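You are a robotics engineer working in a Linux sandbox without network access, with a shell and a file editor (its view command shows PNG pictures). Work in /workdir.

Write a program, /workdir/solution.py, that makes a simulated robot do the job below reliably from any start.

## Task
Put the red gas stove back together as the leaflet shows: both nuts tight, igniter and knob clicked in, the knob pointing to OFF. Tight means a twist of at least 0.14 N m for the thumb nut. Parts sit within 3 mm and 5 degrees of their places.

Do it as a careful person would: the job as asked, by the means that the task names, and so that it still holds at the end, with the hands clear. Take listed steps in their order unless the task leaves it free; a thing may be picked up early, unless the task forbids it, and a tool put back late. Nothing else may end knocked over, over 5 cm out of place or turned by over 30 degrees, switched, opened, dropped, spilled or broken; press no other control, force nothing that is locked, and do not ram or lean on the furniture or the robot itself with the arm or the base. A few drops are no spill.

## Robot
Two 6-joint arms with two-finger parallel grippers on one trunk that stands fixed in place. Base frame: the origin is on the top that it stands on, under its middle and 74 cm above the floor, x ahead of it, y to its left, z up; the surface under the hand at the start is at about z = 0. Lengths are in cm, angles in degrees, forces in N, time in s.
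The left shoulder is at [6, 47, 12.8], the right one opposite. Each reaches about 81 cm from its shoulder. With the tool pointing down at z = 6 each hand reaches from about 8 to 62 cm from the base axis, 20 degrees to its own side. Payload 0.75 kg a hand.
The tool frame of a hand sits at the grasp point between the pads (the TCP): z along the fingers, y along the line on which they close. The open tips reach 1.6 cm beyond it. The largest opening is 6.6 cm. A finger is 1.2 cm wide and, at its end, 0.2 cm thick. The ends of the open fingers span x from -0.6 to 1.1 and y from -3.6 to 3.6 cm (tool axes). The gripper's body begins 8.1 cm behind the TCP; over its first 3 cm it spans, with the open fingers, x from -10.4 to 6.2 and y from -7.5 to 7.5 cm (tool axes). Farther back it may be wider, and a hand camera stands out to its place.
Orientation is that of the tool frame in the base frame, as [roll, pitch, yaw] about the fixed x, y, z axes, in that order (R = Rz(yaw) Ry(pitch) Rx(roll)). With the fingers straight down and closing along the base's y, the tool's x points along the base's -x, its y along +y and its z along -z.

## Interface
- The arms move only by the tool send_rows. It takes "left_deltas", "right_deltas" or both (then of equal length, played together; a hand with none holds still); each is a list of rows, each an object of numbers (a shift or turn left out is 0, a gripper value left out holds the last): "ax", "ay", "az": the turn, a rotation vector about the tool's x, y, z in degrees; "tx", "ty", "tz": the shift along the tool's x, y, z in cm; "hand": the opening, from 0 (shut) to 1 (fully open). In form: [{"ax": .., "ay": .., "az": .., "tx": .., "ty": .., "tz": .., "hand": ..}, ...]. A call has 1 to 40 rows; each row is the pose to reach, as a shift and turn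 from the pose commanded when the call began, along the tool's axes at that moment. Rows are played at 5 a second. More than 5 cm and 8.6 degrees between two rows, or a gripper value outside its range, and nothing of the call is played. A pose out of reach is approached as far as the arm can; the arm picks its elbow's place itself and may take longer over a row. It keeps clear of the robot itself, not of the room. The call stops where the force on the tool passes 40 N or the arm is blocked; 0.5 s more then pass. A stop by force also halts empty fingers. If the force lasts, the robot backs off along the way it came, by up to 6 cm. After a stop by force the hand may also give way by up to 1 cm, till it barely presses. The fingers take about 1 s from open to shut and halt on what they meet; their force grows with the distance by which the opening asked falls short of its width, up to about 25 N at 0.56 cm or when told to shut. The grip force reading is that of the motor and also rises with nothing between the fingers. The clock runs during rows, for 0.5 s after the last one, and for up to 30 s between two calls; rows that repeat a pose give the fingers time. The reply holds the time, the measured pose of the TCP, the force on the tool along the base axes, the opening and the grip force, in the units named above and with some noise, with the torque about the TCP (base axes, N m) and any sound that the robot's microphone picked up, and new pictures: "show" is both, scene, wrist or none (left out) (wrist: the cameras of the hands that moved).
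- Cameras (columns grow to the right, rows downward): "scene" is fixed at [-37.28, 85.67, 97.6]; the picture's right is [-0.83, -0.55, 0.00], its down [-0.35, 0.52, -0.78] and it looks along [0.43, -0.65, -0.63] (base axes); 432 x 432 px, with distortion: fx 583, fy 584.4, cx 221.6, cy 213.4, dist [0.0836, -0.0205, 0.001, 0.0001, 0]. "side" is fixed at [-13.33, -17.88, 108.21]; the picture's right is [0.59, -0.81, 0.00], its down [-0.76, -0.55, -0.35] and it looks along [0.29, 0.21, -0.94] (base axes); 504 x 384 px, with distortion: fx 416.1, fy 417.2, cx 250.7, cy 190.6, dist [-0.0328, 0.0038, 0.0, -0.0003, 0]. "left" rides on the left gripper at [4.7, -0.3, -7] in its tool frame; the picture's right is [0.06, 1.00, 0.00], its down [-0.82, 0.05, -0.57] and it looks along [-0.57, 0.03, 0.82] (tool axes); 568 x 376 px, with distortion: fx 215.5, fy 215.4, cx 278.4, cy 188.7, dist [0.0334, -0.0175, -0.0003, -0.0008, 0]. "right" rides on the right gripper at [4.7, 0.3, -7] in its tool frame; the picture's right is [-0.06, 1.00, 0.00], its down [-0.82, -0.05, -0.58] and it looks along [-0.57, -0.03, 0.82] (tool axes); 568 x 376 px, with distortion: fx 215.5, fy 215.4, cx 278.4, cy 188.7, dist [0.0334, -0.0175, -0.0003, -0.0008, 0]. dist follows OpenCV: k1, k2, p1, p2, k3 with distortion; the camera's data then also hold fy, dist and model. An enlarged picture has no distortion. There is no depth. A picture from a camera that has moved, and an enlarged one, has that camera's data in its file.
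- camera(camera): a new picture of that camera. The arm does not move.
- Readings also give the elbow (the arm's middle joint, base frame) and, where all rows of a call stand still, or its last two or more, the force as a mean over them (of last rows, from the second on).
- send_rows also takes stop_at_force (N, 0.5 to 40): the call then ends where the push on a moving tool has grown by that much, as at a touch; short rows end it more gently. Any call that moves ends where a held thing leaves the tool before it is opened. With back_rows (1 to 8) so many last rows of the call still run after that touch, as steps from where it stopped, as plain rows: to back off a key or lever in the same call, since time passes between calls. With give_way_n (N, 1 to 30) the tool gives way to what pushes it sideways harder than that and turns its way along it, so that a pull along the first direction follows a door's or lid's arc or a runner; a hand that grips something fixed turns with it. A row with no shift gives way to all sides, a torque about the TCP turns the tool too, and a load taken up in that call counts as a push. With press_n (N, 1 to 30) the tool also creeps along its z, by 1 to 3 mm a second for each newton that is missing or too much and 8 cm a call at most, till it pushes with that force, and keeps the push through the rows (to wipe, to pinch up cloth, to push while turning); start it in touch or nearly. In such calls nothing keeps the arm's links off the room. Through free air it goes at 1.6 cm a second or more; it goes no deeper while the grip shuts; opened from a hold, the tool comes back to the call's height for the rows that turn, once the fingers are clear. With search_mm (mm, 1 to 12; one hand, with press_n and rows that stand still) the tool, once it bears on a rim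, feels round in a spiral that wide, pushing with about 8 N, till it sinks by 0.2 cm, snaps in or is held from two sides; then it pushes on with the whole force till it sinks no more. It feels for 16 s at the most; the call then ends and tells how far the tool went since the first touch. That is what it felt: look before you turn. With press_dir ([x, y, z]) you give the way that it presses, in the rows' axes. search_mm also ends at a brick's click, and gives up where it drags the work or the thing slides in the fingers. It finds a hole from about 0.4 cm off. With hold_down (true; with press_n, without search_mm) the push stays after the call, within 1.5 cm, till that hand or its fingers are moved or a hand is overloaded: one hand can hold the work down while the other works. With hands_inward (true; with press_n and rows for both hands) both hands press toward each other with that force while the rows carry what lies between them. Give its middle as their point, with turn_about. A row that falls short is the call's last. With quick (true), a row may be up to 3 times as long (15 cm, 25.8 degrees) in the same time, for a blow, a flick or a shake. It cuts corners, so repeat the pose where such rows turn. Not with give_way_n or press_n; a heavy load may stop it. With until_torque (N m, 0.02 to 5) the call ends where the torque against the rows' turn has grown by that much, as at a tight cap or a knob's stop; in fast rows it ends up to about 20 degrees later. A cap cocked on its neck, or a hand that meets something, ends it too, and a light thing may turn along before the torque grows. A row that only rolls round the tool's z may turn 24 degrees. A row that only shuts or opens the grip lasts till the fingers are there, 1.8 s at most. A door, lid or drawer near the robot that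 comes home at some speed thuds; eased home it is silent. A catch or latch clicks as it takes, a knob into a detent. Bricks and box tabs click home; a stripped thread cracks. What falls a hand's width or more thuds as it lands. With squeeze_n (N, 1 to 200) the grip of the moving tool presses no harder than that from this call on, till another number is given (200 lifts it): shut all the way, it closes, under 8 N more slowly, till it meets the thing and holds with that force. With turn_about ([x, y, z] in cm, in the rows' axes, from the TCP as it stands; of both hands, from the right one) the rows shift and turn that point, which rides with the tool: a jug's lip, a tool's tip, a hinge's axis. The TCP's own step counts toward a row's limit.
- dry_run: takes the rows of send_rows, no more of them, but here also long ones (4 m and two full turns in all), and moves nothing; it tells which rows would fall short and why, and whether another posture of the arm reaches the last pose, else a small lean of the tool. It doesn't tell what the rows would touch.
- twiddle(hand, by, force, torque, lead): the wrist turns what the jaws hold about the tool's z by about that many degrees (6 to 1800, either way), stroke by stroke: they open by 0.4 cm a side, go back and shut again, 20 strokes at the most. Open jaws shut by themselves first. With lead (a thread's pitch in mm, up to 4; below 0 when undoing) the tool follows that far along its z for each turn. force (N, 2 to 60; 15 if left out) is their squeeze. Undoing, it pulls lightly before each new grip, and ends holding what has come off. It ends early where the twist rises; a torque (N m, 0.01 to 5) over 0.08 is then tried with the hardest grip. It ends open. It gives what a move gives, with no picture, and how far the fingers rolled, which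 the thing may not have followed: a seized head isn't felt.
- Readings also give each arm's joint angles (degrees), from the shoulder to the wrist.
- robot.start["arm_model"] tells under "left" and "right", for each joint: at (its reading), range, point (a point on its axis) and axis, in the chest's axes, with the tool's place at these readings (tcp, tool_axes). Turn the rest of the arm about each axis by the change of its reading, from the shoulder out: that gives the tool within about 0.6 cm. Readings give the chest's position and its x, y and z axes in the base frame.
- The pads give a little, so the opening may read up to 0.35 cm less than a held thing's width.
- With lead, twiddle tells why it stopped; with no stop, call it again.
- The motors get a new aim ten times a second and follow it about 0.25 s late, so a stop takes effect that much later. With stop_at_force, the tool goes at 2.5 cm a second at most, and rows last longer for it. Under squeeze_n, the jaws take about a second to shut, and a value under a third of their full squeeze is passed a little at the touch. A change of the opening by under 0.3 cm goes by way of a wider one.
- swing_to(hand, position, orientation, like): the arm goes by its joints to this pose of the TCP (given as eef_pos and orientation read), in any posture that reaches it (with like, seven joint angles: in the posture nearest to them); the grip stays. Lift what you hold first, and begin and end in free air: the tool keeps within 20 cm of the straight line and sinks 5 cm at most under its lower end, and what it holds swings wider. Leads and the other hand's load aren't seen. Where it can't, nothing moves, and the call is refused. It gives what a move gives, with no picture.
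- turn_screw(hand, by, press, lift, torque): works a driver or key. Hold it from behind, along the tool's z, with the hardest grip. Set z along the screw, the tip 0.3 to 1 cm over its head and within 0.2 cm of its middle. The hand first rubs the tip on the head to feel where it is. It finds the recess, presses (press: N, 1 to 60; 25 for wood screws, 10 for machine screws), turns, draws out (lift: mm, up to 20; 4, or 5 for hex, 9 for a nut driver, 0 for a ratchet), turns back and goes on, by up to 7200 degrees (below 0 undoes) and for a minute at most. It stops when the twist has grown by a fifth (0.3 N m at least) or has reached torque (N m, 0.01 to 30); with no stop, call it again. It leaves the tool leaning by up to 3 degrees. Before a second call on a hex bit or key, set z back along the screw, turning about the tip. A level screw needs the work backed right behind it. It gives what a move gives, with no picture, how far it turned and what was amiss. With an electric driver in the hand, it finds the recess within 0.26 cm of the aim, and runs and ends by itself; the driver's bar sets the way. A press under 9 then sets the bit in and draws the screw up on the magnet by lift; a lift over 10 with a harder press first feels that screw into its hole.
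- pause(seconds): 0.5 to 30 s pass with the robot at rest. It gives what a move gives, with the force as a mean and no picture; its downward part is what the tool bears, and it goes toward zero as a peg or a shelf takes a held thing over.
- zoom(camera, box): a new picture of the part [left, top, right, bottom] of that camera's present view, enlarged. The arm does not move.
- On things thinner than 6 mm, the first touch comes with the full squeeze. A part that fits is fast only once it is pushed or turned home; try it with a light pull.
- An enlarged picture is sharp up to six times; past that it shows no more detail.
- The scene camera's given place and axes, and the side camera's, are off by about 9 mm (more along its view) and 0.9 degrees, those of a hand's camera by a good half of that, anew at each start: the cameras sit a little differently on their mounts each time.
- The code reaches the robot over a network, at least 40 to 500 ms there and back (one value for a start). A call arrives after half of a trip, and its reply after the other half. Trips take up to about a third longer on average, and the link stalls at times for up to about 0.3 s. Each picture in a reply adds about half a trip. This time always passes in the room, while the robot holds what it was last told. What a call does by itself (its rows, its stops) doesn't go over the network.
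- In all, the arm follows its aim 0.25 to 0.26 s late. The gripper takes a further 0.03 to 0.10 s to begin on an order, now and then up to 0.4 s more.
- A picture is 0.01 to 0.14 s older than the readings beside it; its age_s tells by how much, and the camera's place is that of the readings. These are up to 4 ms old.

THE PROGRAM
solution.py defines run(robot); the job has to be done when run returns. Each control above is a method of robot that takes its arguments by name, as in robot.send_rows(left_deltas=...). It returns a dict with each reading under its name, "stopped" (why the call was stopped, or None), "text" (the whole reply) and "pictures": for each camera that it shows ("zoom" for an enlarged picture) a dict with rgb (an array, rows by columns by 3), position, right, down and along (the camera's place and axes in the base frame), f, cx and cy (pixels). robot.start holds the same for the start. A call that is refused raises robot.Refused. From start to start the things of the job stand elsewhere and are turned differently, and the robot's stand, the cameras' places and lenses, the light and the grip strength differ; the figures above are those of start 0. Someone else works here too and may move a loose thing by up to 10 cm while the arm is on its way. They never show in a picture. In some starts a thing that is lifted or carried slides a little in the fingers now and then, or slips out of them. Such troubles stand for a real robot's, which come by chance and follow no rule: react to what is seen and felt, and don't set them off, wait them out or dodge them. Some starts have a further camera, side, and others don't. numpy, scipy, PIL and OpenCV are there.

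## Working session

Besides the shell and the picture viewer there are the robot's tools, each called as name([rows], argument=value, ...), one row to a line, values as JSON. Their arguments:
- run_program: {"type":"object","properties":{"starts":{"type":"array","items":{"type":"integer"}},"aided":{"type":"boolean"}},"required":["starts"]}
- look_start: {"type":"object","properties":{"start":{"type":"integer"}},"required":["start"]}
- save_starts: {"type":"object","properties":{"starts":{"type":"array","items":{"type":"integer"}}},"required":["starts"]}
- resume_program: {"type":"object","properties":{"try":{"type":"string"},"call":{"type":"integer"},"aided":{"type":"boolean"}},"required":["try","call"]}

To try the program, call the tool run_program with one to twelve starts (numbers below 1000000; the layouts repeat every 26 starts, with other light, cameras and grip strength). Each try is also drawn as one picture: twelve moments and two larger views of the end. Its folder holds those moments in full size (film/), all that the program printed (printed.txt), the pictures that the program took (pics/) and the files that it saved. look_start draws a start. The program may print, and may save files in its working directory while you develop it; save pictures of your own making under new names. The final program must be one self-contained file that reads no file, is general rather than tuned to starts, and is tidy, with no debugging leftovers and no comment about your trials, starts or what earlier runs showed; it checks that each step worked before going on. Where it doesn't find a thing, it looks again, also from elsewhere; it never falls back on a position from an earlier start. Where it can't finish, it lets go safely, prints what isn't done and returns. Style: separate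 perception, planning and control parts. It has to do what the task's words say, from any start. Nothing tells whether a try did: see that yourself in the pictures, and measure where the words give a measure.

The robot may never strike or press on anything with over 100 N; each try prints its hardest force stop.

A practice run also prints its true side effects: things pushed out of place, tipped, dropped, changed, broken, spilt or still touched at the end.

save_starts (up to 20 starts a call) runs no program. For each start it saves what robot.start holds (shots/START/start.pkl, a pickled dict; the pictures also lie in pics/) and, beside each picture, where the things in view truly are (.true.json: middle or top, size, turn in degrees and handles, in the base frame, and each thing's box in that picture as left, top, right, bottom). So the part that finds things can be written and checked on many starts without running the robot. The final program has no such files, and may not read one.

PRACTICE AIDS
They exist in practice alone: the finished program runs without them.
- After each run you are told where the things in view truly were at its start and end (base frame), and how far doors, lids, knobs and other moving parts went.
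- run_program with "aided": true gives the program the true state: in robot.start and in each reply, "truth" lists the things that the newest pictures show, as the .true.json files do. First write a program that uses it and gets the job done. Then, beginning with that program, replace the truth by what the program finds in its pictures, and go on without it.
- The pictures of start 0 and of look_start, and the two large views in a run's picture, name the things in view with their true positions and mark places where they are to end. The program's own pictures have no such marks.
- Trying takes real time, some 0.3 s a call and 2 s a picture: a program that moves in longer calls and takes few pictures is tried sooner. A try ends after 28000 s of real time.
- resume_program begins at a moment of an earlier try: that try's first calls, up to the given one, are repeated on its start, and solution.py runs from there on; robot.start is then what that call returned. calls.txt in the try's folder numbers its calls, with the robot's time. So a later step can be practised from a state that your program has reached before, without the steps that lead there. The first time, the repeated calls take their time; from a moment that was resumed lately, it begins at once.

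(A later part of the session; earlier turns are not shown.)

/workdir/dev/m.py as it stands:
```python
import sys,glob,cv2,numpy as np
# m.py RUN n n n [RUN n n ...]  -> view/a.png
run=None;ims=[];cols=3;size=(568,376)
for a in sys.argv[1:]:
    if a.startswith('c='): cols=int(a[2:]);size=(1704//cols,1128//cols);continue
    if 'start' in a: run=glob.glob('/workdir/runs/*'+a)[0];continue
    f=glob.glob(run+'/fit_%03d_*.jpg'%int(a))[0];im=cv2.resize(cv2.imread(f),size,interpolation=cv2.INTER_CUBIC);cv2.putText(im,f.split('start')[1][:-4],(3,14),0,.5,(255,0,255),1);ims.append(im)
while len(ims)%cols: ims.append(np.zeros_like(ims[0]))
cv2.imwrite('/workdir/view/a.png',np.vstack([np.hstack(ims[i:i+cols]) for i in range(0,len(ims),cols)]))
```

run_program(starts=[167,181,168,178,183,185,188,191], aided=true)

```text
start 167: the program ran to its end; ended at 2703 s after 1081 calls; force stops 0; side effects: none; picture: runs/022_start167/film.png
truly, at the start (base frame, cm): red stove case middle [27.2, -7.2, 4.3], turned 3.0 degrees; burner body middle [16.4, 14.4, 2.4], turned -137.0 degrees; drip plate middle [42.6, 27.4, 1.0], turned -2.0 degrees; flame ring middle [12.1, 31.1, 0.9], turned 80.0 degrees; burner cap middle [33.6, -25.5, 0.8], turned -67.0 degrees; pan prong middle [43.6, -30.8, 3.4], turned -172.0 degrees; pan prong middle [44.1, -34.7, 3.4], turned -172.0 degrees; pan prong middle [44.6, -38.7, 3.4], turned -172.0 degrees; pan prong middle [45.2, -42.7, 3.4], turned -172.0 degrees; igniter middle [20.9, -35.7, 3.6], turned -98.0 degrees; stove knob middle [30.8, -41.3, 1.4], turned 178.0 degrees; thumb nut middle [26.5, -28.1, 1.0], turned -93.0 degrees; thumb nut middle [36.1, -50.8, 0.8], turned 110.0 degrees; prong rack middle [43.4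, -36.9, 1.2], turned -82.0 degrees; parts board middle [21.8, -29.8, 1.0], turned -98.0 degrees; leaflet middle [60.4, -10.7, 13.3], turned -94.0 degrees
truly, at the end (base frame, cm): red stove case middle [27.4, -6.9, 4.3], turned 2.0 degrees; burner body middle [22.8, -7.0, 5.0], turned -178.0 degrees; drip plate middle [22.8, -7.1, 7.0], turned -88.0 degrees; flame ring middle [22.8, -7.1, 7.6], turned 97.0 degrees; burner cap middle [22.8, -7.0, 8.6], turned -36.0 degrees; pan prong middle [17.4, -13.0, 8.5], turned -133.0 degrees; pan prong middle [28.6, -12.6, 8.5], turned -41.0 degrees; pan prong middle [16.9, -1.7, 8.5], turned 137.0 degrees; pan prong middle [28.3, -1.3, 8.5], turned 48.0 degrees; igniter middle [26.7, -6.9, 5.7], turned -73.0 degrees; stove knob middle [31.1, -41.1, 1.4], turned 176.0 degrees; thumb nut middle [22.5, -1.2, 3.7], turned 29.0 degrees; thumb nut middle [22.9, -12.8, 3.7], turned 84.0 degrees; prong rack middle [43.5, -36.8, 1.2], turned -82.0 degrees; parts board middle [21.8, -29.7, 1.0], turned -98.0 degrees
Trying again: the stove knob does not go into its place.
Trying again: the stove knob does not go into its place.
Trying again: the stove knob does not go into its place.
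Trying again: the stove knob does not go into its place.
Trying again: the stove knob does not go into its place.
Trying again: the stove knob does not go into its place.
Giving up: the stove knob could not be fitted. Not fitted: knob.

start 181: the program ran to its end; ended at 1941 s after 744 calls; force stops 0; side effects: none; picture: runs/022_start181/film.png
truly, at the start (base frame, cm): red stove case middle [37.6, 7.6, 4.3], turned 98.0 degrees; burner body middle [14.5, 1.6, 2.4], turned 161.0 degrees; drip plate middle [34.6, 39.0, 1.0], turned -73.0 degrees; flame ring middle [21.5, 60.3, 0.9], turned -101.0 degrees; burner cap middle [11.8, -14.4, 0.8], turned -26.0 degrees; pan prong middle [43.1, -18.6, 3.4], turned -154.0 degrees; pan prong middle [44.9, -22.2, 3.4], turned -154.0 degrees; pan prong middle [46.6, -25.8, 3.4], turned -154.0 degrees; pan prong middle [48.4, -29.4, 3.4], turned -154.0 degrees; igniter middle [30.0, -26.4, 3.6], turned -78.0 degrees; stove knob middle [13.0, -31.4, 1.4], turned -146.0 degrees; thumb nut middle [24.1, -19.4, 1.0], turned -77.0 degrees; thumb nut middle [20.1, -25.9, 0.8], turned 91.0 degrees; parts board middle [28.7, -20.5, 1.0], turned -78.0 degrees; prong rack middle [44.8, -24.4, 1.2], turned -64.0 degrees; leaflet middle [62.5, 10.1, 13.3], turned -90.0 degrees
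truly, at the end (base frame, cm): red stove case middle [37.0, 7.9, 4.3], turned 96.0 degrees; burner body middle [37.4, 3.2, 5.0], turned 96.0 degrees; drip plate middle [37.3, 3.1, 7.0], turned -84.0 degrees; flame ring middle [37.4, 3.2, 7.6], turned -130.0 degrees; burner cap middle [37.5, 3.2, 8.6], turned 26.0 degrees; pan prong middle [32.3, -3.1, 8.5], turned -129.0 degrees; pan prong middle [43.5, -1.9, 8.5], turned -38.0 degrees; pan prong middle [31.1, 8.2, 8.5], turned 141.0 degrees; pan prong middle [42.4, 9.3, 8.5], turned 51.0 degrees; igniter middle [37.1, 7.2, 5.7], turned -70.0 degrees; stove knob middle [43.1, 18.6, 8.0], turned 96.0 degrees; thumb nut middle [43.3, 3.8, 3.7], turned 50.0 degrees; thumb nut middle [31.7, 2.6, 3.7], turned 8.0 degrees; prong rack middle [44.8, -24.5, 1.2], turned -64.0 degrees; parts board middle [28.7, -20.5, 1.0], turned -78.0 degrees
Trying again: stopped in row 8 (right hand): the held thing left the tool.
Trying again: the burner cap does not sit right.
The stove is put together.

start 168: the program ran to its end; ended at 1580 s after 557 calls; force stops 0; side effects: none; picture: runs/022_start168/film.png
truly, at the start (base frame, cm): red stove case middle [38.9, -7.3, 4.3], turned -95.0 degrees; burner body middle [18.9, 14.4, 2.4], turned 4.0 degrees; drip plate middle [41.7, 26.5, 1.0], turned -89.0 degrees; flame ring middle [24.4, 40.5, 0.9], turned -171.0 degrees; burner cap middle [12.5, -5.9, 0.8], turned -12.0 degrees; pan prong middle [46.0, -27.0, 3.4], turned -173.0 degrees; pan prong middle [46.5, -31.0, 3.4], turned -173.0 degrees; pan prong middle [46.9, -35.0, 3.4], turned -173.0 degrees; pan prong middle [47.4, -38.9, 3.4], turned -173.0 degrees; igniter middle [30.2, -45.0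, 3.6], turned -90.0 degrees; stove knob middle [22.2, -19.6, 1.4], turned -143.0 degrees; thumb nut middle [12.7, -22.6, 0.8], turned 127.0 degrees; thumb nut middle [29.6, -31.2, 1.4], turned -149.0 degrees; parts board middle [30.2, -39.0, 1.0], turned -90.0 degrees; prong rack middle [45.7, -33.1, 1.2], turned -83.0 degrees; leaflet middle [62.9, -5.0, 13.3], turned -90.0 degrees
truly, at the end (base frame, cm): red stove case middle [38.8, -7.6, 4.3], turned -95.0 degrees; burner body middle [39.1, -3.0, 5.0], turned 85.0 degrees; drip plate middle [39.1, -3.0, 7.0], turned 175.0 degrees; flame ring middle [39.2, -2.9, 7.6], turned 159.0 degrees; burner cap middle [39.2, -2.8, 8.6], turned -20.0 degrees; pan prong middle [33.0, -8.2, 8.5], turned -140.0 degrees; pan prong middle [44.3, -9.1, 8.5], turned -49.0 degrees; pan prong middle [34.0, 3.1, 8.5], turned 130.0 degrees; pan prong middle [45.3, 2.1, 8.5], turned 40.0 degrees; igniter middle [38.8, -6.9, 5.7], turned -43.0 degrees; stove knob middle [30.7, -17.1, 8.0], turned -95.0 degrees; thumb nut middle [33.4, -2.5, 3.7], turned -100.0 degrees; thumb nut middle [44.9, -3.4, 3.7], turned 40.0 degrees; parts board middle [30.3, -39.0, 1.0], turned -90.0 degrees; prong rack middle [45.6, -33.1, 1.2], turned -82.0 degrees
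Trying again: the burner cap does not sit right.
Trying again: the burner cap does not sit right.
The stove is put together.

start 178: the program ran to its end; ended at 1706 s after 612 calls; force stops 0; side effects: none; picture: runs/022_start178/film.png
truly, at the start (base frame, cm): red stove case middle [38.2, -6.4, 4.3], turned -83.0 degrees; burner body middle [18.9, 15.1, 2.4], turned -7.0 degrees; drip plate middle [35.6, 28.6, 1.0], turned -82.0 degrees; flame ring middle [18.6, 33.6, 0.9], turned 14.0 degrees; burner cap middle [12.5, -3.1, 0.8], turned -118.0 degrees; pan prong middle [45.9, -32.4, 3.4], turned -169.0 degrees; pan prong middle [46.7, -36.4, 3.4], turned -169.0 degrees; pan prong middle [47.4, -40.3, 3.4], turned -169.0 degrees; pan prong middle [48.2, -44.2, 3.4], turned -169.0 degrees; igniter middle [33.0, -44.4, 3.6], turned -91.0 degrees; stove knob middle [19.8, -14.8, 1.4], turned 21.0 degrees; thumb nut middle [20.1, -30.9, 0.8], turned 100.0 degrees; thumb nut middle [23.3, -40.5, 0.8], turned 55.0 degrees; parts board middle [33.0, -38.4, 1.0], turned -91.0 degrees; prong rack middle [46.1, -38.5, 1.2], turned -79.0 degrees
truly, at the end (base frame, cm): red stove case middle [38.0, -6.3, 4.3], turned -83.0 degrees; burner body middle [37.4, -1.5, 5.0], turned -83.0 degrees; drip plate middle [37.5, -1.5, 7.0], turned -83.0 degrees; flame ring middle [37.4, -1.6, 7.6], turned 5.0 degrees; burner cap middle [37.4, -1.5, 8.6], turned -126.0 degrees; pan prong middle [32.6, -7.8, 8.5], turned -127.0 degrees; pan prong middle [43.8, -6.3, 8.5], turned -38.0 degrees; pan prong middle [31.1, 3.4, 8.5], turned 143.0 degrees; pan prong middle [42.4, 4.9, 8.5], turned 52.0 degrees; igniter middle [37.9, -5.6, 5.7], turned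 -37.0 degrees; stove knob middle [32.2, -17.2, 8.0], turned -83.0 degrees; thumb nut middle [31.6, -2.4, 3.7], turned -74.0 degrees; thumb nut middle [43.1, -0.9, 3.7], turned -94.0 degrees; parts board middle [33.0, -38.4, 1.0], turned -90.0 degrees; prong rack middle [45.4, -38.7, 1.2], turned -79.0 degrees
Trying again: the burner cap does not sit right.
Trying again: the pan prong does not go into its place.
The stove is put together.

start 183: the program ran to its end; ended at 1084 s after 360 calls; force stops 0; side effects: none; picture: runs/022_start183/film.png
truly, at the start (base frame, cm): red stove case middle [28.8, -10.8, 4.3], turned 85.0 degrees; burner body middle [9.3, 9.2, 2.4], turned -3.0 degrees; drip plate middle [36.4, 23.0, 1.0], turned 106.0 degrees; flame ring middle [10.4, 25.4, 0.9], turned 143.0 degrees; burner cap middle [23.3, -46.8, 0.8], turned -157.0 degrees; pan prong middle [43.2, -32.2, 3.4], turned 174.0 degrees; pan prong middle [42.8, -36.2, 3.4], turned 174.0 degrees; pan prong middle [42.3, -40.1, 3.4], turned 174.0 degrees; pan prong middle [41.9, -44.1, 3.4], turned 174.0 degrees; igniter middle [32.0, -48.1, 3.6], turned -92.0 degrees; stove knob middle [19.4, -56.5, 1.4], turned -155.0 degrees; thumb nut middle [49.4, -21.2, 0.8], turned 175.0 degrees; thumb nut middle [51.8, -36.9, 0.8], turned -47.0 degrees; parts board middle [32.3, -42.1, 1.0], turned -92.0 degrees; prong rack middle [41.6, -38.0, 1.2], turned -96.0 degrees
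truly, at the end (base frame, cm): red stove case middle [28.9, -10.6, 4.3], turned 85.0 degrees; burner body middle [28.5, -15.3, 5.0], turned 85.0 degrees; drip plate middle [28.5, -15.3, 7.0], turned 85.0 degrees; flame ring middle [10.4, 25.4, 0.9], turned 143.0 degrees; burner cap middle [23.3, -46.8, 0.8], turned -157.0 degrees; pan prong middle [43.2, -32.2, 3.4], turned 174.0 degrees; pan prong middle [42.8, -36.2, 3.4], turned 174.0 degrees; pan prong middle [42.3, -40.1, 3.4], turned 174.0 degrees; pan prong middle [41.9, -44.1, 3.4], turned 174.0 degrees; igniter middle [28.8, -11.3, 5.7], turned -35.0 degrees; stove knob middle [19.4, -56.5, 1.4], turned -155.0 degrees; thumb nut middle [22.7, -14.8, 3.7], turned -56.0 degrees; thumb nut middle [34.2, -15.8, 3.7], turned -180.0 degrees; parts board middle [32.3, -42.1, 1.0], turned -92.0 degrees; prong rack middle [41.6, -38.0, 1.2], turned -96.0 degrees
Giving up: the flame ring is nowhere to be seen. Not fitted: flame ring, burner cap, first prong, second prong, third prong, fourth prong, knob.

start 185: the program ran to its end; ended at 1561 s after 526 calls; force stops 0; side effects: none; picture: runs/022_start185/film.png
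truly, at the start (base frame, cm): red stove case middle [35.2, 2.0, 4.3], turned 81.0 degrees; burner body middle [3.6, 15.1, 2.4], turned 172.0 degrees; drip plate middle [36.6, 34.6, 1.0], turned -148.0 degrees; flame ring middle [7.1, 30.1, 0.9], turned 61.0 degrees; burner cap middle [15.0, -20.9, 0.8], turned 176.0 degrees; pan prong middle [43.9, -29.7, 3.4], turned 164.0 degrees; pan prong middle [42.8, -33.6, 3.4], turned 164.0 degrees; pan prong middle [41.8, -37.4, 3.4], turned 164.0 degrees; pan prong middle [40.7, -41.3, 3.4], turned 164.0 degrees; igniter middle [30.4, -38.4, 3.6], turned -70.0 degrees; stove knob middle [17.6, -36.0, 1.4], turned -82.0 degrees; thumb nut middle [25.4, -20.7, 0.8], turned -166.0 degrees; thumb nut middle [34.9, -19.8, 0.8], turned -92.0 degrees; prong rack middle [41.3, -35.2, 1.2], turned -106.0 degrees; parts board middle [28.3, -32.8, 1.0], turned -70.0 degrees; leaflet middle [60.5, -3.9, 13.3], turned -89.0 degrees
truly, at the end (base frame, cm): red stove case middle [34.6, 2.1, 4.3], turned 79.0 degrees; burner body middle [33.6, -2.5, 5.0], turned -101.0 degrees; drip plate middle [33.6, -2.5, 7.0], turned 169.0 degrees; flame ring middle [33.6, -2.5, 7.6], turned 94.0 degrees; burner cap middle [33.6, -2.5, 8.6], turned 165.0 degrees; pan prong middle [26.9, -7.0, 8.5], turned -147.0 degrees; pan prong middle [38.0, -9.1, 8.5], turned -56.0 degrees; pan prong middle [29.1, 4.1, 8.5], turned 123.0 degrees; pan prong middle [40.2, 1.9, 8.5], turned 34.0 degrees; igniter middle [34.5, 1.4, 5.7], turned -26.0 degrees; stove knob middle [43.7, 10.5, 8.0], turned 78.0 degrees; thumb nut middle [28.0, -1.4, 3.7], turned -34.0 degrees; thumb nut middle [39.4, -3.7, 3.7], turned 4.0 degrees; parts board middle [28.3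, -32.8, 1.0], turned -70.0 degrees; prong rack middle [41.4, -35.3, 1.2], turned -105.0 degrees
Trying again: the drip plate does not sit right.
The stove is put together.

start 188: the program ran to its end; ended at 1777 s after 661 calls; force stops 0; side effects: none; picture: runs/022_start188/film.png
truly, at the start (base frame, cm): red stove case middle [37.6, -3.0, 4.3], turned 99.0 degrees; burner body middle [25.7, 23.9, 2.4], turned 166.0 degrees; drip plate middle [45.9, 31.4, 1.0], turned 16.0 degrees; flame ring middle [15.7, 10.3, 0.9], turned 70.0 degrees; burner cap middle [14.8, 0.2, 0.8], turned -101.0 degrees; pan prong middle [42.0, -25.3, 3.4], turned -173.0 degrees; pan prong middle [42.5, -29.2, 3.4], turned -173.0 degrees; pan prong middle [43.0, -33.2, 3.4], turned -173.0 degrees; pan prong middle [43.4, -37.2, 3.4], turned -173.0 degrees; igniter middle [24.3, -41.5, 3.6], turned -110.0 degrees; stove knob middle [28.7, -49.6, 1.4], turned 120.0 degrees; thumb nut middle [14.0, -20.5, 0.8], turned -127.0 degrees; thumb nut middle [19.5, -18.3, 0.8], turned 109.0 degrees; parts board middle [26.4, -35.9, 1.0], turned -110.0 degrees; prong rack middle [41.7, -31.3, 1.2], turned -83.0 degrees
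truly, at the end (base frame, cm): red stove case middle [37.7, -3.1, 4.3], turned 99.0 degrees; burner body middle [38.4, -7.7, 5.0], turned 99.0 degrees; drip plate middle [38.3, -7.9, 7.0], turned -81.0 degrees; flame ring middle [38.4, -7.8, 7.6], turned 37.0 degrees; burner cap middle [38.5, -7.8, 8.6], turned -116.0 degrees; pan prong middle [33.5, -14.3, 8.5], turned -127.0 degrees; pan prong middle [31.8, -3.1, 8.5], turned 144.0 degrees; pan prong middle [44.8, -12.6, 8.5], turned -36.0 degrees; pan prong middle [43.0, -1.4, 8.5], turned 54.0 degrees; igniter middle [37.8, -3.8, 5.7], turned -67.0 degrees; stove knob middle [43.3, 8.0, 8.0], turned 99.0 degrees; thumb nut middle [44.1, -6.9, 3.7], turned 29.0 degrees; thumb nut middle [32.6, -8.6, 3.7], turned -80.0 degrees; parts board middle [26.4, -35.8, 1.0], turned -110.0 degrees; prong rack middle [41.6, -31.3, 1.2], turned -84.0 degrees
Trying again: the burner cap does not sit right.
Trying again: the burner cap does not sit right.
The stove is put together.

start 191: the program ran to its end; ended at 1843 s after 610 calls; force stops 0; side effects: none; picture: runs/022_start191/film.png
truly, at the start (base frame, cm): red stove case middle [27.6, 7.8, 4.3], turned 18.0 degrees; burner body middle [0.5, 19.6, 2.4], turned 65.0 degrees; drip plate middle [40.6, 43.0, 1.0], turned 61.0 degrees; flame ring middle [20.5, 42.6, 0.9], turned -101.0 degrees; burner cap middle [9.0, -22.5, 0.8], turned -166.0 degrees; pan prong middle [38.1, -14.1, 3.4], turned -166.0 degrees; pan prong middle [39.1, -17.9, 3.4], turned -166.0 degrees; pan prong middle [40.0, -21.8, 3.4], turned -166.0 degrees; pan prong middle [41.0, -25.7, 3.4], turned -166.0 degrees; igniter middle [24.6, -26.6, 3.6], turned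 -94.0 degrees; stove knob middle [29.5, -43.3, 1.4], turned 118.0 degrees; thumb nut middle [37.9, -35.9, 0.8], turned -108.0 degrees; thumb nut middle [15.4, -14.7, 0.8], turned -69.0 degrees; prong rack middle [38.6, -20.1, 1.2], turned -76.0 degrees; parts board middle [24.9, -20.6, 1.0], turned -94.0 degrees; leaflet middle [57.9, 5.0, 13.3], turned -90.0 degrees
truly, at the end (base frame, cm): red stove case middle [27.4, 7.7, 4.3], turned 17.0 degrees; burner body middle [22.9, 6.2, 5.0], turned -163.0 degrees; drip plate middle [23.0, 6.2, 7.0], turned 18.0 degrees; flame ring middle [22.9, 6.2, 7.6], turned -28.0 degrees; burner cap middle [22.8, 6.2, 8.6], turned -78.0 degrees; pan prong middle [19.3, -0.9, 8.5], turned -117.0 degrees; pan prong middle [30.1, 2.5, 8.5], turned -27.0 degrees; pan prong middle [15.9, 9.9, 8.5], turned 152.0 degrees; pan prong middle [26.7, 13.3, 8.5], turned 63.0 degrees; igniter middle [26.7, 7.5, 5.7], turned -88.0 degrees; stove knob middle [39.2, 3.9, 8.0], turned 17.0 degrees; thumb nut middle [21.2, 11.8, 3.7], turned -147.0 degrees; thumb nut middle [24.6, 0.8, 3.7], turned -164.0 degrees; parts board middle [24.9, -20.7, 1.0], turned -94.0 degrees; prong rack middle [38.8, -20.0, 1.2], turned -75.0 degrees
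Trying again: the drip plate does not go into its place.
Trying again: the burner cap does not sit right.
The stove is put together.
```

```bash
cd /workdir && grep -n "knob" runs/022_start167/dev.txt | head -8 | cut -c1-200; n=$(grep -n "reach_for knob" runs/022_start167/dev.txt | head -1 | cut -d: -f1); sed -n "$n,+75p" runs/022_start167/dev.txt | cut -c1-170
```

```text
20:  20    76   rivals knob 16 0.51(30,-42,0.0,y90,t0) 0.33(30,-42,0.0,y-94,t0) 0.27(30,-42,0.0,y33,t0)
23:  20    76 stove [-0.31 -0.54 -0.02|-0.0 0.0 -1.3] leaflet 0.4/-1 plate 0.2/-1 rack 0.2/0 board 0.1/0 body 0.3/-1 ring 0.2/-0 cap 0.1/0 knob 0.1/-3 nut 0.1/-0 nut 0.8/0
443: 508  1400 reach_for knob right lean 0 cost 0.6 to stove
444: 509  1417   fit 175 knob  0.95/78 [-0.02 -0.11 -0.14|0.0 -0.0 -3.5] z -0.14
446: 515  1425   fit 176 knob  0.78/238 [0.00 -0.01 0.09|0.4 0.0 0.6] z -0.05
448: 517  1429   lift knob width 1.08
449: 517  1429 put knob right to stove
451: 519  1436   fit 178 knob  0.85/125 [-0.04 -0.10 0.01|-1.9 0.4 -0.9] z 10.49
 508  1400 reach_for knob right lean 0 cost 0.6 to stove
 509  1417   fit 175 knob  0.95/78 [-0.02 -0.11 -0.14|0.0 -0.0 -3.5] z -0.14
 514  1425   settle [0.05 -0.03 -0.02]
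 515  1425   fit 176 knob  0.78/238 [0.00 -0.01 0.09|0.4 0.0 0.6] z -0.05
 515  1425   reach_for True
 517  1429   lift knob width 1.08
 517  1429 put knob right to stove
 518  1436   fit 177 stove  0.63/490 [-0.09 0.14 0.06|0.6 -0.1 0.3] z -0.01
 519  1436   fit 178 knob  0.85/125 [-0.04 -0.10 0.01|-1.9 0.4 -0.9] z 10.49
 519  1436   held knob True [0.04 0.03 -0.01|-0.4 1.9 0.9]
 520  1445   fit 179 stove  0.62/363 [0.02 0.02 -0.01|0.8 -0.2 0.1] z -0.02
 521  1445   fit 180 knob  0.89/115 [-0.02 -0.04 0.03|-0.5 0.5 -0.3] z 8.06
 521  1445   held knob True [0.02 0.01 -0.03|-0.5 0.4 0.3]
 521  1445   settle [-0.17 -0.01 -0.02]
 524  1457   land [0.01 0.05 0.45]
 526  1461   sink [0.12 0.14 1.19][3.5, 3.2, 11.2]
 527  1463   press 5 z 7.77 
 529  1465   fit 181 stove  0.61/348 [-0.01 0.03 0.03|0.9 -0.2 -0.0] z 0.01
 530  1465   fit 182 knob  0.89/114 [-0.01 -0.02 0.02|-0.3 0.3 -0.1] z 8.07
 530  1465   held knob True [0.01 0.00 -0.02|-0.3 0.3 0.1]
 530  1465   settle [0.06 0.01 -0.04]
 531  1475   land [0.01 0.01 0.46]
 533  1479   sink [0.05 0.06 1.21][0.1, -0.5, 8.0]
 534  1480   press 5 z 7.81 
 536  1483   fit 183 stove  0.61/352 [-0.01 -0.03 -0.02|1.0 -0.3 0.0] z -0.01
 537  1483   fit 184 knob  0.91/112 [-0.01 -0.02 0.01|-0.2 0.3 -0.0] z 8.15
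 537  1483   held knob True [0.01 0.01 -0.01|-0.3 0.2 0.1]
 538  1492   settle [-0.03 -0.00 0.12]
 540  1496   land [0.04 0.04 0.49]
 542  1499   sink [0.17 0.17 1.22][0.8, 0.4, 8.8]
 543  1501   press 5 z 7.81 
 545  1504   fit 185 stove  0.60/348 [0.02 0.03 -0.03|0.9 -0.3 -0.0] z -0.04
 546  1504   fit 186 knob  0.90/110 [-0.01 -0.00 -0.00|-0.1 0.2 -0.0] z 8.07
 546  1504   held knob True [-0.00 0.00 0.00|-0.2 0.1 0.1]
 546  1504   settle [-0.04 -0.00 -0.01]
 548  1515   land [0.08 0.06 0.49]
 550  1518   sink [0.11 0.09 1.26][2.7, 3.2, 9.6]
 551  1520   press 5 z 7.82 
 553  1523   fit 187 stove  0.60/336 [0.01 0.03 -0.01|1.1 -0.5 0.1] z -0.05
 554  1523   fit 188 knob  0.90/110 [-0.01 0.00 -0.00|0.0 0.1 -0.1] z 7.97
 554  1523   held knob True [-0.00 0.00 0.00|-0.1 -0.0 0.1]
 554  1523   settle [-0.01 -0.02 -0.15]
 558  1536   land [0.04 0.14 0.43]
 560  1540   sink [0.10 0.20 1.20][-0.6, -0.7, 7.0]
 561  1542   press 5 z 7.81 
 563  1544   fit 189 stove  0.59/356 [-0.03 -0.00 -0.01|1.2 -0.7 0.0] z -0.06
 564  1544   fit 190 knob  0.92/109 [-0.01 -0.01 0.00|-0.1 0.2 -0.0] z 8.17
 564  1544   held knob True [0.00 0.00 -0.00|-0.2 0.1 0.0]
 564  1544   settle [-0.10 -0.03 0.06]
 569  1559   land [0.02 0.08 0.46]
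 571  1563   sink [0.07 0.13 1.21][3.8, 2.7, 8.5]
 572  1564   press 5 z 7.81 
 574  1567   fit 191 stove  0.56/354 [0.01 0.04 -0.01|1.2 -0.7 -0.1] z -0.07
 575  1567   fit 192 knob  0.92/109 [-0.00 0.00 -0.00|-0.0 0.0 0.0] z 8.30
 575  1567   held knob True [-0.00 0.00 0.00|-0.0 0.0 -0.0]
 576  1576   settle [0.04 -0.14 0.16]
 578  1580   land [0.09 0.01 0.45]
 580  1583   sink [0.17 0.09 1.19][1.4, -0.5, 12.0]
 581  1585   press 5 z 7.80 
 583  1588   fit 193 stove  0.59/346 [-0.00 -0.10 0.03|0.7 -0.4 -0.1] z -0.04
 584  1588   fit 194 knob  0.91/109 [-0.01 -0.00 -0.00|-0.0 0.1 -0.0] z 8.10
 584  1588   held knob True [-0.00 0.00 0.00|-0.1 0.0 0.0]
 584  1588   settle [-0.07 0.06 -0.02]
 587  1600   land [0.04 0.07 0.46]
 589  1603   sink [0.12 0.16 1.21][3.5, 3.7, 10.6]
 590  1605   press 5 z 7.82 
 591  1606 TROUBLE Trouble the stove knob does not go into its place 
 591  1606 empty_hand knob TRUE [14.9 -6.9  9.6] foot 8.0 yaw 1 tilt 5 (mine [14.9 -7.   9.7] y-90 t2)
 592  1609 put knob right to table [ 30. -42.] t0
 594  1617   fit 195 knob  0.86/221 [-0.10 -0.16 -0.09|-1.7 1.9 1.0] z 2.43
 594  1617   held knob True [-0.10 -0.03 0.10|1.7 -1.8 -1.0]
 596  1619   fit 196 knob  0.69/223 [-0.01 0.01 -0.00|0.2 0.2 0.1] z 0.37
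 596  1619   held knob True [-0.00 -0.00 0.00|0.2 0.2 -0.1]
 596  1619   settle [0.11 0.05 -0.03]
 599  1625   land [-0.00 0.10 -0.03]
 599  1625   sink [-0.00 0.10 -0.03][-2.2, 1.0, -0.6]
```

```bash
cd /workdir && grep -n "rivals\|hunt\|look_round\|reach_for ring\|stove \[" runs/022_start183/dev.txt | cut -c1-200; grep -h "misfit" runs/022_*/dev.txt | awk '{print $4,$5,$6}' | sort | awk '{a[$1]=a[$1]" "$2"/"$3} END{for(k in a) print k":"a[k]}'
```

```text
1:  10    23   rivals stove 8 0.29(27,-17,0.0,y87,t0) 0.05(30,-16,0.0,y-178,t0) 0.05(27,-16,0.0,y1,t0)
2:  10    23   rivals leaflet 8 0.33(52,-8,0.0,y3,t0) 0.19(56,7,0.0,y-13,t0) 0.16(51,-1,0.0,y-9,t0)
13:  20    76   rivals leaflet 16 0.60(54,-9,0.0,y1,t0) 0.49(54,-18,0.0,y0,t0) 0.37(54,1,0.0,y1,t0)
14:  20    76   rivals plate 16 0.80(36,23,0.0,y17,t0) 0.23(36,23,0.0,y58,t0) 0.04(31,35,0.0,y30,t0)
15:  20    76   rivals rack 16 0.60(41,-38,0.0,y-6,t0) 0.40(43,-38,0.0,y174,t0) 0.05(30,-41,0.0,y-1,t0)
16:  20    76   rivals board 16 0.55(33,-48,0.0,y-92,t0) 0.25(33,-36,0.0,y88,t0) 0.18(32,-51,0.0,y-92,t0)
17:  20    76   rivals body 16 0.55(9,9,0.0,y-3,t0) 0.24(29,19,0.0,y17,t0) 0.11(65,12,0.0,y19,t0)
18:  20    76   rivals ring 16 0.59(10,26,0.0,y-0,t0) 0.03(51,-22,0.0,y0,t0) 0.00(6,24,0.0,y0,t0)
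19:  20    76   rivals cap 16 0.90(24,-47,0.0,y-0,t0) 0.90(24,-47,0.0,y-0,t0) 0.60(24,-47,0.0,y-0,t0)
20:  20    76   rivals knob 16 0.57(20,-56,0.0,y114,t0) 0.37(20,-56,0.0,y-66,t0) 0.34(20,-56,0.0,y-176,t0)
21:  20    76   rivals nut 16 0.93(52,-36,0.0,y0,t0) 0.91(50,-21,0.0,y0,t0) 0.00(50,-43,0.0,y-0,t0)
22:  20    76   rivals nut 16 0.91(50,-21,0.0,y0,t0) 0.00(50,-38,0.0,y-0,t0) 0.00(50,-43,0.0,y-0,t0)
23:  20    76 stove [0.35 -0.34 0.01|-0.0 0.0 0.8] leaflet 0.3/0 plate 0.2/-0 rack 0.2/1 board 0.3/1 body 0.2/0 ring 0.3/0 cap 0.3/-0 knob 0.3/1 nut 0.2/0 nut 0.2/-0
241: 285   754 reach_for ring left lean 32 cost 6.1 to body
243: 287   776 look_round ring
244: 289   785   rivals ring 2 0.29(10,26,0.0,y-0,t0) 0.01(10,30,0.0,y-0,t0) 0.01(7,27,0.0,y0,t0)
245: 291   794   rivals ring 4 0.27(10,26,0.0,y-0,t0) 0.01(7,28,0.0,y-0,t0) 0.01(7,23,0.0,y-0,t0)
246: 292   794 hunt ring
247: 298   814   rivals ring 6 0.34(10,26,0.0,y-0,t0) 0.01(7,23,0.0,y-0,t0) 0.01(12,22,0.0,y0,t0)
249: 298   814 reach_for ring left lean 32 cost 6.1 to body
251: 300   831 look_round ring
252: 302   841   rivals ring 2 0.14(10,26,0.0,y-0,t0) 0.01(15,28,0.0,y0,t0) 0.01(6,27,0.0,y0,t0)
253: 304   850   rivals ring 4 0.14(10,26,0.0,y-0,t0) 0.01(14,23,0.0,y-0,t0) 0.01(14,28,0.0,y-0,t0)
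254: 305   850 hunt ring
255: 311   870   rivals ring 6 0.18(10,26,0.0,y-0,t0) 0.01(8,22,0.0,y0,t0) 0.01(10,22,0.0,y-0,t0)
256: 318   890   rivals ring 12 0.18(10,26,0.0,y-0,t0) 0.01(10,22,0.0,y-0,t0) 0.01(8,24,0.0,y-0,t0)
257: 323   910   rivals ring 16 0.15(10,26,0.0,y-0,t0) 0.01(6,24,0.0,y-0,t0) 0.01(14,28,0.0,y0,t0)
258: 328   930   rivals ring 20 0.15(10,26,0.0,y-0,t0) 0.01(6,24,0.0,y-0,t0) 0.01(14,28,0.0,y0,t0)
259: 328   930   rivals ring 20 0.15(10,26,0.0,y-0,t0) 0.01(6,24,0.0,y-0,t0) 0.01(14,28,0.0,y0,t0)
261: 328   930 reach_for ring left lean 32 cost 6.1 to body
263: 331   966 look_round ring
264: 333   976   rivals ring 2 0.07(10,26,0.0,y-0,t0) 0.02(10,30,0.0,y-0,t0) 0.01(7,23,0.0,y-0,t0)
265: 335   985   rivals ring 4 0.07(10,26,0.0,y-0,t0) 0.02(14,24,0.0,y-0,t0) 0.01(14,27,0.0,y-0,t0)
266: 336   985 hunt ring
267: 342  1006   rivals ring 6 0.09(10,26,0.0,y-0,t0) 0.01(8,22,0.0,y-0,t0) 0.01(12,22,0.0,y0,t0)
268: 349  1026   rivals ring 12 0.09(10,26,0.0,y-0,t0) 0.01(9,21,0.0,y0,t0) 0.01(9,24,0.0,y0,t0)
269: 354  1047   rivals ring 16 0.08(10,26,0.0,y-0,t0) 0.01(6,24,0.0,y-0,t0) 0.01(6,27,0.0,y0,t0)
270: 359  1067   rivals ring 20 0.08(10,26,0.0,y-0,t0) 0.01(6,24,0.0,y-0,t0) 0.01(6,27,0.0,y0,t0)
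271: 359  1067   rivals ring 20 0.08(10,26,0.0,y-0,t0) 0.01(6,24,0.0,y-0,t0) 0.01(6,27,0.0,y0,t0)
cap: 0.09/2.7 0.09/5.0 0.13/3.2 0.13/8.5 0.16/6.7 0.17/6.5 0.18/7.2 0.19/3.6 0.22/1.2 0.26/1.9 0.30/8.0 0.31/7.2 inf/inf inf/inf
nut: 0.01/1.4 0.02/0.6 0.02/0.7 0.02/0.8 0.02/0.9 0.02/1.2 0.02/1.2 0.02/1.5 0.02/1.5 0.02/1.6 0.03/1.3 0.03/1.5 0.03/1.5 0.03/1.6 0.03/1.7 0.03/1.9 0.03/2.3 0.03/2.5 0.03/2.9 0.04/0.3 0.04/0.4 0.04/0.6 0.04/0.7 0.04/0.8 0.04/0.9 0.04/1.0 0.04/1.1 0.04/1.3 0.04/1.3 0.04/1.4 0.04/1.4 0.04/1.4 0.04/1.4 0.04/1.6 0.04/1.6 0.04/1.6 0.04/1.7 0.04/1.8 0.04/1.8 0.04/1.9 0.04/2.0 0.04/2.1 0.04/2.4 0.04/2.5 0.04/4.5 0.05/0.2 0.05/0.3 0.05/0.5 0.05/0.8 0.05/1.1 0.05/1.4 0.05/1.5 0.05/1.5 0.05/1.5 0.05/1.5 0.05/1.8 0.05/2.1 0.05/2.2 0.05/2.7 0.05/3.0 0.06/0.4 0.06/0.4 0.06/0.5 0.06/0.7 0.06/0.7 0.06/0.7 0.06/0.9 0.06/1.0 0.06/1.3 0.06/1.4 0.06/1.5 0.06/1.6 0.06/2.1 0.06/2.2 0.06/2.2 0.06/2.3 0.07/0.7 0.07/0.8 0.07/1.2 0.07/1.4 0.07/1.4 0.07/1.6 0.07/1.7 0.07/2.4 0.07/2.4 0.07/2.5 0.07/2.6 0.08/0.2 0.08/0.4 0.08/0.5 0.08/0.6 0.08/0.6 0.08/0.7 0.08/0.8 0.08/1.0 0.08/1.3 0.08/1.3 0.08/1.5 0.08/1.6 0.08/1.7 0.08/1.7 0.08/1.9 0.08/2.3 0.08/3.3 0.08/4.6 0.09/0.1 0.09/1.3 0.09/1.4 0.09/1.5 0.09/1.5 0.09/1.7 0.09/1.9 0.09/2.4 0.09/2.4 0.10/0.0 0.10/0.2 0.10/0.4 0.10/0.6 0.10/0.6 0.10/0.7 0.10/0.7 0.10/1.5 0.10/1.7 0.10/2.2 0.11/0.7 0.11/0.9 0.11/1.2 0.11/1.3 0.11/1.3 0.11/1.8 0.12/0.2 0.12/2.0 0.12/2.4 0.13/1.4 0.13/2.1 0.13/2.7 0.13/2.9 0.13/3.2 0.14/0.3 0.14/0.4 0.15/1.2 0.16/0.8 0.18/10.2 0.20/14.9
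body: 0.04/1.1 0.05/0.2 0.08/0.3 0.09/0.1 0.11/0.5 0.12/0.2 0.12/0.3 0.13/0.5
plate: 0.11/0.2 0.12/0.8 0.13/0.2 0.14/0.2 0.17/0.4 0.17/0.7 0.23/0.2 0.24/0.6 0.46/2.1
ring: 0.07/0.2 0.08/1.4 0.12/0.5 0.13/1.2 0.16/0.9 0.18/0.1 0.19/0.5
prong: 0.03/0.8 0.04/0.6 0.04/2.4 0.06/0.9 0.06/1.0 0.07/0.9 0.09/1.1 0.10/1.1 0.11/0.6 0.11/1.0 0.11/1.0 0.11/5.1 0.12/0.6 0.12/1.8 0.12/3.3 0.12/4.2 0.12/4.7 0.13/1.6 0.14/0.2 0.14/5.5 0.15/0.7 0.15/0.9 0.15/1.0 0.15/1.7 0.15/2.2 0.15/4.6 0.16/3.0 0.17/2.2 0.19/0.4 0.19/5.1 0.20/1.3 0.22/0.8 0.23/4.0 0.27/1.2 0.28/1.4
```

```bash
cd /workdir && python3 dev/m.py 022_start167 175 183 c=3; grep "TRUE" runs/022_start167/dev.txt | cut -c1-200 | tail -22; grep -h "calibrate" runs/022_start167/dev.txt
```

```text
 186   563   release nut True [-0.03 0.33 -0.06|0.0 0.0 104.8] TRUE [-20.8 -16.4   0.8] foot 0.0 yaw -166 tilt 0 (mine [-20.8 -16.3   0.7] y103 t0)
 190   568   read_nut 55 True tilt 0->0 moved [-0.01  0.01  0.12] turned 105 TRUE [-20.8 -16.4   0.8] foot 0.0 yaw -166 tilt 0 (mine [-20.9 -16.3   0.8] y-1 t0)
 285   797   release nut True [-0.00 0.00 -0.50|0.0 -0.0 125.2] TRUE [-0.   5.8  3.7] foot 2.9 yaw 26 tilt 0 (mine [-0.   5.8  3.7] y125 t0)
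 320   893   release plate True [0.00 0.00 0.00|-0.0 -0.0 -179.8] TRUE [ 0.1 -0.1  7. ] foot 6.0 yaw -90 tilt 0 (mine [-0.   0.   6.9] y-180 t0)
 399  1064   release ring True [0.00 0.00 0.00|0.0 -0.0 120.3] TRUE [-0.   0.1  7.6] foot 6.7 yaw 96 tilt 0 (mine [-0.   0.   7.6] y-60 t0)
 421  1137   release cap True [0.00 0.00 0.00|-0.0 -0.0 120.0] TRUE [-0.  -0.   8.6] foot 7.8 yaw -38 tilt 0 (mine [0.  0.  8.4] y60 t0)
 446  1214   release prong True [0.00 0.00 0.00|0.0 -0.0 0.1] TRUE [5.8 5.6 8.5] foot 6.3 yaw 46 tilt 0 (mine [5.9 5.5 8.4] y-135 t1)
 468  1276   release prong True [-0.00 -0.00 0.00|-0.0 0.0 -0.1] TRUE [-5.6  5.6  8.5] foot 6.3 yaw 135 tilt 0 (mine [-5.6  5.6  8.4] y-45 t0)
 487  1334   release prong True [0.00 0.00 0.00|-0.0 0.0 0.5] TRUE [ 5.6 -5.8  8.5] foot 6.3 yaw -43 tilt 0 (mine [ 5.8 -5.7  8.4] y136 t0)
 508  1400   release prong True [-0.00 0.00 0.00|-0.0 -0.0 0.2] TRUE [-5.6 -5.7  8.5] foot 6.3 yaw -135 tilt 0 (mine [-5.7 -5.8  8.4] y45 t0)
 591  1606 empty_hand knob TRUE [14.9 -6.9  9.6] foot 8.0 yaw 1 tilt 5 (mine [14.9 -7.   9.7] y-90 t2)
 601  1628   release knob True [0.09 -0.02 -0.09|0.0 0.0 -1.0] TRUE [  7.1 -34.4   1.9] foot 0.4 yaw 175 tilt 1 (mine [  7.  -34.7   1.7] y85 t0)
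 680  1814 empty_hand knob TRUE [15.1 -6.6  9.6] foot 8.0 yaw 1 tilt 5 (mine [15.1 -6.7  9.7] y-90 t3)
 690  1836   release knob True [0.00 -0.01 -0.11|0.0 0.0 -1.0] TRUE [  7.1 -34.3   1.9] foot 0.5 yaw 175 tilt 1 (mine [  6.9 -34.7   1.8] y84 t0)
 775  2027 empty_hand knob TRUE [15.  -6.8  9.6] foot 8.1 yaw 0 tilt 3 (mine [15.  -7.   9.8] y-90 t1)
 787  2052   release knob True [-0.02 0.03 -0.08|0.0 0.0 -0.9] TRUE [  6.9 -34.4   1.4] foot 0.0 yaw 175 tilt 1 (mine [  6.9 -34.6   1.6] y85 t0)
 874  2246 empty_hand knob TRUE [15.1 -6.7  9.7] foot 8.2 yaw 1 tilt 4 (mine [15.1 -6.8  9.9] y-90 t2)
 884  2267   release knob True [-0.01 -0.13 -0.08|0.0 0.0 -1.0] TRUE [  7.2 -34.4   2. ] foot 0.6 yaw 175 tilt 0 (mine [  7.  -34.8   2. ] y85 t0)
 973  2463 empty_hand knob TRUE [15.1 -6.9  9.5] foot 7.9 yaw 0 tilt 5 (mine [15.  -7.   9.6] y-90 t3)
 983  2484   release knob True [0.04 -0.00 -0.12|0.0 0.0 -1.5] TRUE [  7.3 -34.4   1.9] foot 0.4 yaw 175 tilt 1 (mine [  7.  -34.7   1.8] y84 t0)
1068  2674 empty_hand knob TRUE [15.1 -6.8  9.6] foot 8.0 yaw 0 tilt 5 (mine [15.1 -7.   9.8] y-90 t3)
1078  2696   release knob True [0.07 -0.06 -0.10|0.0 0.0 -1.1] TRUE [  7.3 -34.3   1.9] foot 0.4 yaw 174 tilt 1 (mine [  7.1 -34.7   2.1] y84 t0)
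  15    53   calibrate left off [ 0.  -0.5  0.3 -2.1  1.1 -0.7] [21.41 -7.83 -0.03|-0.0 0.0 2.3]
  20    76   calibrate right off [-0.  -0.2  0.5 -4.4  1.2 -0.4] [23.04 -8.17 -0.00|-0.0 0.0 1.0]
```

View /workdir/view/a.png

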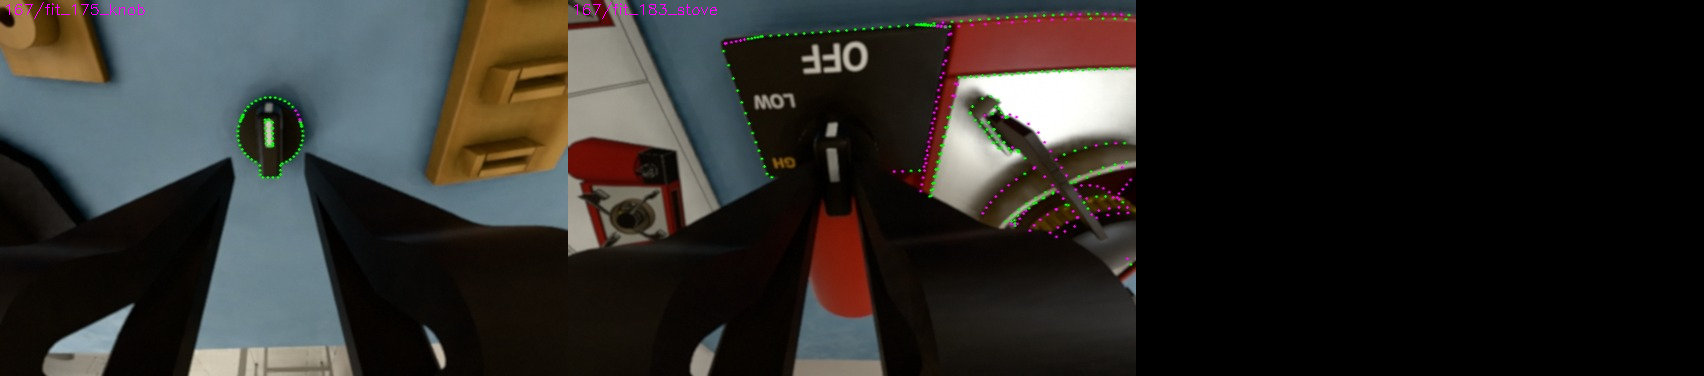

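```bash
cd /workdir && cat dev/m.py; python3 - <<'E'
import cv2,glob,numpy as np
d='/workdir/runs/022_start167/'
f=[glob.glob(d+'fit_%03d_*'%n)[0] for n in (177,178,179,180)]
im=[cv2.resize(cv2.imread(x),None,fx=1.5,fy=1.5) for x in f]
im=[(255*(i/255.)**.6).astype(np.uint8) for i in im]
cv2.imwrite('/workdir/view/a.png',np.vstack([np.hstack(im[:2]),np.hstack(im[2:])]))
E
for s in 181 168 178 185 188 191; do n=$(grep -n "put knob" runs/022_start$s/dev.txt | head -1 | cut -d: -f1); echo == $s; sed -n "$n,+40p" runs/022_start$s/dev.txt | grep -v "fit.*knob\|settle" | cut -c11-110; done
```

```text
import sys,glob,cv2,numpy as np
# m.py RUN n n n [RUN n n ...]  -> view/a.png
run=None;ims=[];cols=3;size=(568,376)
for a in sys.argv[1:]:
    if a.startswith('c='): cols=int(a[2:]);size=(1704//cols,1128//cols);continue
    if 'start' in a: run=glob.glob('/workdir/runs/*'+a)[0];continue
    f=glob.glob(run+'/fit_%03d_*.jpg'%int(a))[0];im=cv2.resize(cv2.imread(f),size,interpolation=cv2.INTER_CUBIC);cv2.putText(im,f.split('start')[1][:-4],(3,14),0,.5,(255,0,255),1);ims.append(im)
while len(ims)%cols: ims.append(np.zeros_like(ims[0]))
cv2.imwrite('/workdir/view/a.png',np.vstack([np.hstack(ims[i:i+cols]) for i in range(0,len(ims),cols)]))
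== 181
 put knob right to table [20.  2.] t0
   held knob True [-0.02 0.01 0.03|0.7 0.5 -0.1]
   held knob True [-0.01 0.00 0.00|0.1 0.2 0.2]
   land [-0.00 -0.05 0.01]
   sink [-0.00 -0.05 0.01][-1.5, -1.8, -2.6]
   put [] lean 0
   release knob True [-0.02 -0.09 -0.06|0.0 0.0 0.3] TRUE [ 1.2 18.5  1.4] foot 0.0 yaw -6 tilt 0 (m
 reach_for knob left lean 0 cost 0.5 to stove
   reach_for True
   lift knob width 1.1
 put knob left to stove
   fit 248 stove  0.85/224 [0.04 -0.12 -0.03|0.6 0.3 0.3] z 0.00
   held knob True [-0.07 0.02 0.04|0.3 0.5 0.2]
   fit 250 stove  0.82/168 [-0.01 -0.06 0.07|0.3 0.6 0.2] z 0.07
   held knob True [-0.03 0.00 0.04|-0.4 -0.2 -0.4]
   land [0.09 0.05 -0.24]
   !! left None heard: snap w 1.1 at [44.1 18.9  9.8]
   sink [0.11 0.09 0.08][-3.4, 2.9, -0.5]
   put ['heard: snap'] lean 2
   release knob True [-0.00 0.00 0.00|0.0 0.0 0.3] TRUE [14.7 -7.2  8. ] foot 6.6 yaw 0 tilt 0 (mine
== 168
 put knob right to stove
   fit 225 stove  0.81/261 [-0.02 0.00 0.01|-0.0 -0.1 0.1] z 0.03
   held knob True [-0.02 0.03 0.04|-1.6 1.3 -0.2]
   fit 227 stove  0.75/176 [0.00 0.02 0.06|0.3 -0.1 -0.0] z 0.09
   held knob True [-0.02 0.01 0.03|-0.5 0.2 0.2]
   land [0.00 -0.03 0.08]
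   !! right None heard: snap w 1.11 at [ 29.9 -17.4   9.7]
   sink [-0.04 -0.09 -0.04]heard: snap[1.6, 4.2, 4.2]
   put ['heard: snap'] lean 2
   release knob True [0.00 -0.00 0.00|-0.0 0.0 -0.2] TRUE [14.9 -7.2  8. ] foot 6.6 yaw 0 tilt 0 (mi
== 178
 put knob right to stove
   fit 241 stove  0.81/460 [0.28 -0.17 0.02|-0.0 -1.2 -0.1] z 0.05
   held knob True [0.06 0.03 -0.03|-0.9 1.7 0.8]
   fit 243 stove  0.73/354 [0.10 0.02 0.20|0.1 -2.1 0.0] z 0.26
   held knob True [0.02 0.00 -0.03|0.0 0.5 0.1]
   land [-0.07 0.00 -0.16]
   !! right None heard: snap w 1.1 at [ 32.8 -17.5   9.8]
   sink [-0.03 0.01 0.03][0.9, -0.8, 3.3]
   put ['heard: snap'] lean 4
   release knob True [0.00 0.00 -0.00|0.0 0.0 -0.2] TRUE [14.8 -7.2  8.1] foot 6.5 yaw 0 tilt 3 (min
== 185
 put knob right to table [20.  5.] t0
   held knob True [-0.01 0.01 0.01|0.1 0.5 0.1]
   held knob True [-0.01 0.00 0.01|-0.1 0.0 0.1]
   land [-0.04 -0.01 0.27]
   sink [-0.03 0.14 0.10][0.5, 1.7, -0.3]
   put [] lean 8
   release knob True [-0.01 0.14 0.04|0.0 0.0 -1.1] TRUE [ 4.4 16.7  1.4] foot 0.0 yaw 11 tilt 0 (mi
 reach_for knob left lean 8 cost 0.9 to stove
   reach_for True
   lift knob width 1.08
 put knob left to stove
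   fit 178 stove  0.81/264 [-0.01 -0.07 -0.13|0.3 0.3 0.0] z -0.12
   held knob True [-0.04 0.00 -0.02|1.6 2.4 -0.7]
   fit 180 stove  0.77/212 [-0.05 0.04 0.03|0.1 0.3 -0.3] z -0.09
   held knob True [-0.01 -0.01 0.03|0.5 0.0 -0.2]
   land [0.14 0.07 0.43]
   sink [0.30 -0.09 1.11][2.9, -4.1, 8.1]
   press 5 z 7.63 
   fit 182 stove  0.76/208 [0.04 -0.09 0.03|0.4 0.5 0.6] z -0.06
   held knob True [-0.01 -0.00 0.00|0.0 0.3 -0.1]
   land [0.12 -0.02 0.29]
   sink [0.40 -0.06 1.05][1.8, -3.0, 6.3]
   press 5 z 7.64 
   fit 184 stove  0.78/236 [-0.03 0.09 0.01|0.1 0.4 -0.5] z -0.04
   held knob True [-0.01 -0.00 0.02|0.2 -0.0 -0.0]
   land [0.10 -0.07 0.32]
   sink [0.22 -0.25 1.09][2.6, -3.6, 6.8]
== 188
 put knob right to table [14.  5.] t0
   held knob True [-0.03 0.02 0.05|0.3 0.8 0.0]
   held knob True [0.00 0.00 -0.00|-0.0 0.0 -0.0]
   land [0.01 0.02 0.27]
   sink [0.05 0.06 0.24][1.2, 1.9, -0.6]
   press 5 z 0.24 
   put [] lean 1
   release knob True [0.05 0.02 0.16|0.0 0.0 -0.1] TRUE [16.1 21.9  1.4] foot 0.0 yaw -10 tilt 0 (mi
 reach_for knob left lean 0 cost 0.5 to stove
   reach_for True
   lift knob width 1.08
 put knob left to stove
   fit 235 stove  0.75/259 [-0.12 -0.03 -0.06|0.1 0.2 0.1] z 0.02
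   held knob True [-0.03 0.02 0.03|-0.2 1.4 -0.7]
   fit 237 stove  0.74/225 [0.07 0.04 0.00|0.1 0.2 0.1] z 0.02
   held knob True [-0.01 0.00 0.02|-0.1 0.1 0.1]
   land [0.09 -0.09 0.17]
   sink [0.01 -0.07 0.08][-10.5, 10.1, -2.8]
   !! left None heard: snap w 1.08 at [43.7  8.7  9.7]
   press 5 z 6.62 heard: snap
   put ['heard: snap'] lean 1
   release knob True [0.00 -0.00 -0.00|0.0 -0.0 0.3] TRUE [14.8 -7.3  8. ] foot 6.6 yaw 0 tilt 0 (mi
== 191
 put knob right to stove
   fit 219 stove  0.72/453 [-0.19 0.08 0.07|0.2 -0.2 0.2] z 0.27
   held knob True [-0.02 -0.00 0.04|-0.1 -0.4 0.1]
   fit 221 stove  0.68/358 [0.04 0.02 0.04|0.4 -0.1 -0.2] z 0.31
   held knob True [-0.02 0.00 0.01|-0.0 -0.9 -0.0]
   land [0.08 -0.03 -0.26]
   !! right None heard: snap w 1.09 at [40.6  4.1  9.9]
   sink [-0.00 -0.04 0.02]heard: snap[-6.1, -5.8, -1.0]
   put ['heard: snap'] lean 24
   release knob True [-0.00 0.00 0.00|-0.0 -0.0 -0.4] TRUE [14.9 -7.1  8.1] foot 6.6 yaw 0 tilt 2 (mTraceback (most recent call last):
  File "<stdin>", line 6, in <module>
    return _nx.concatenate(arrs, 1, dtype=dtype, casting=casting)
           ~~~~~~~~~~~~~~~^^^^^^^^^^^^^^^^^^^^^^^^^^^^^^^^^^^^^^^
ValueError: all the input array dimensions except for the concatenation axis must match exactly, but along dimension 0, the array at index 0 has size 564 and the array at index 1 has size 566
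```

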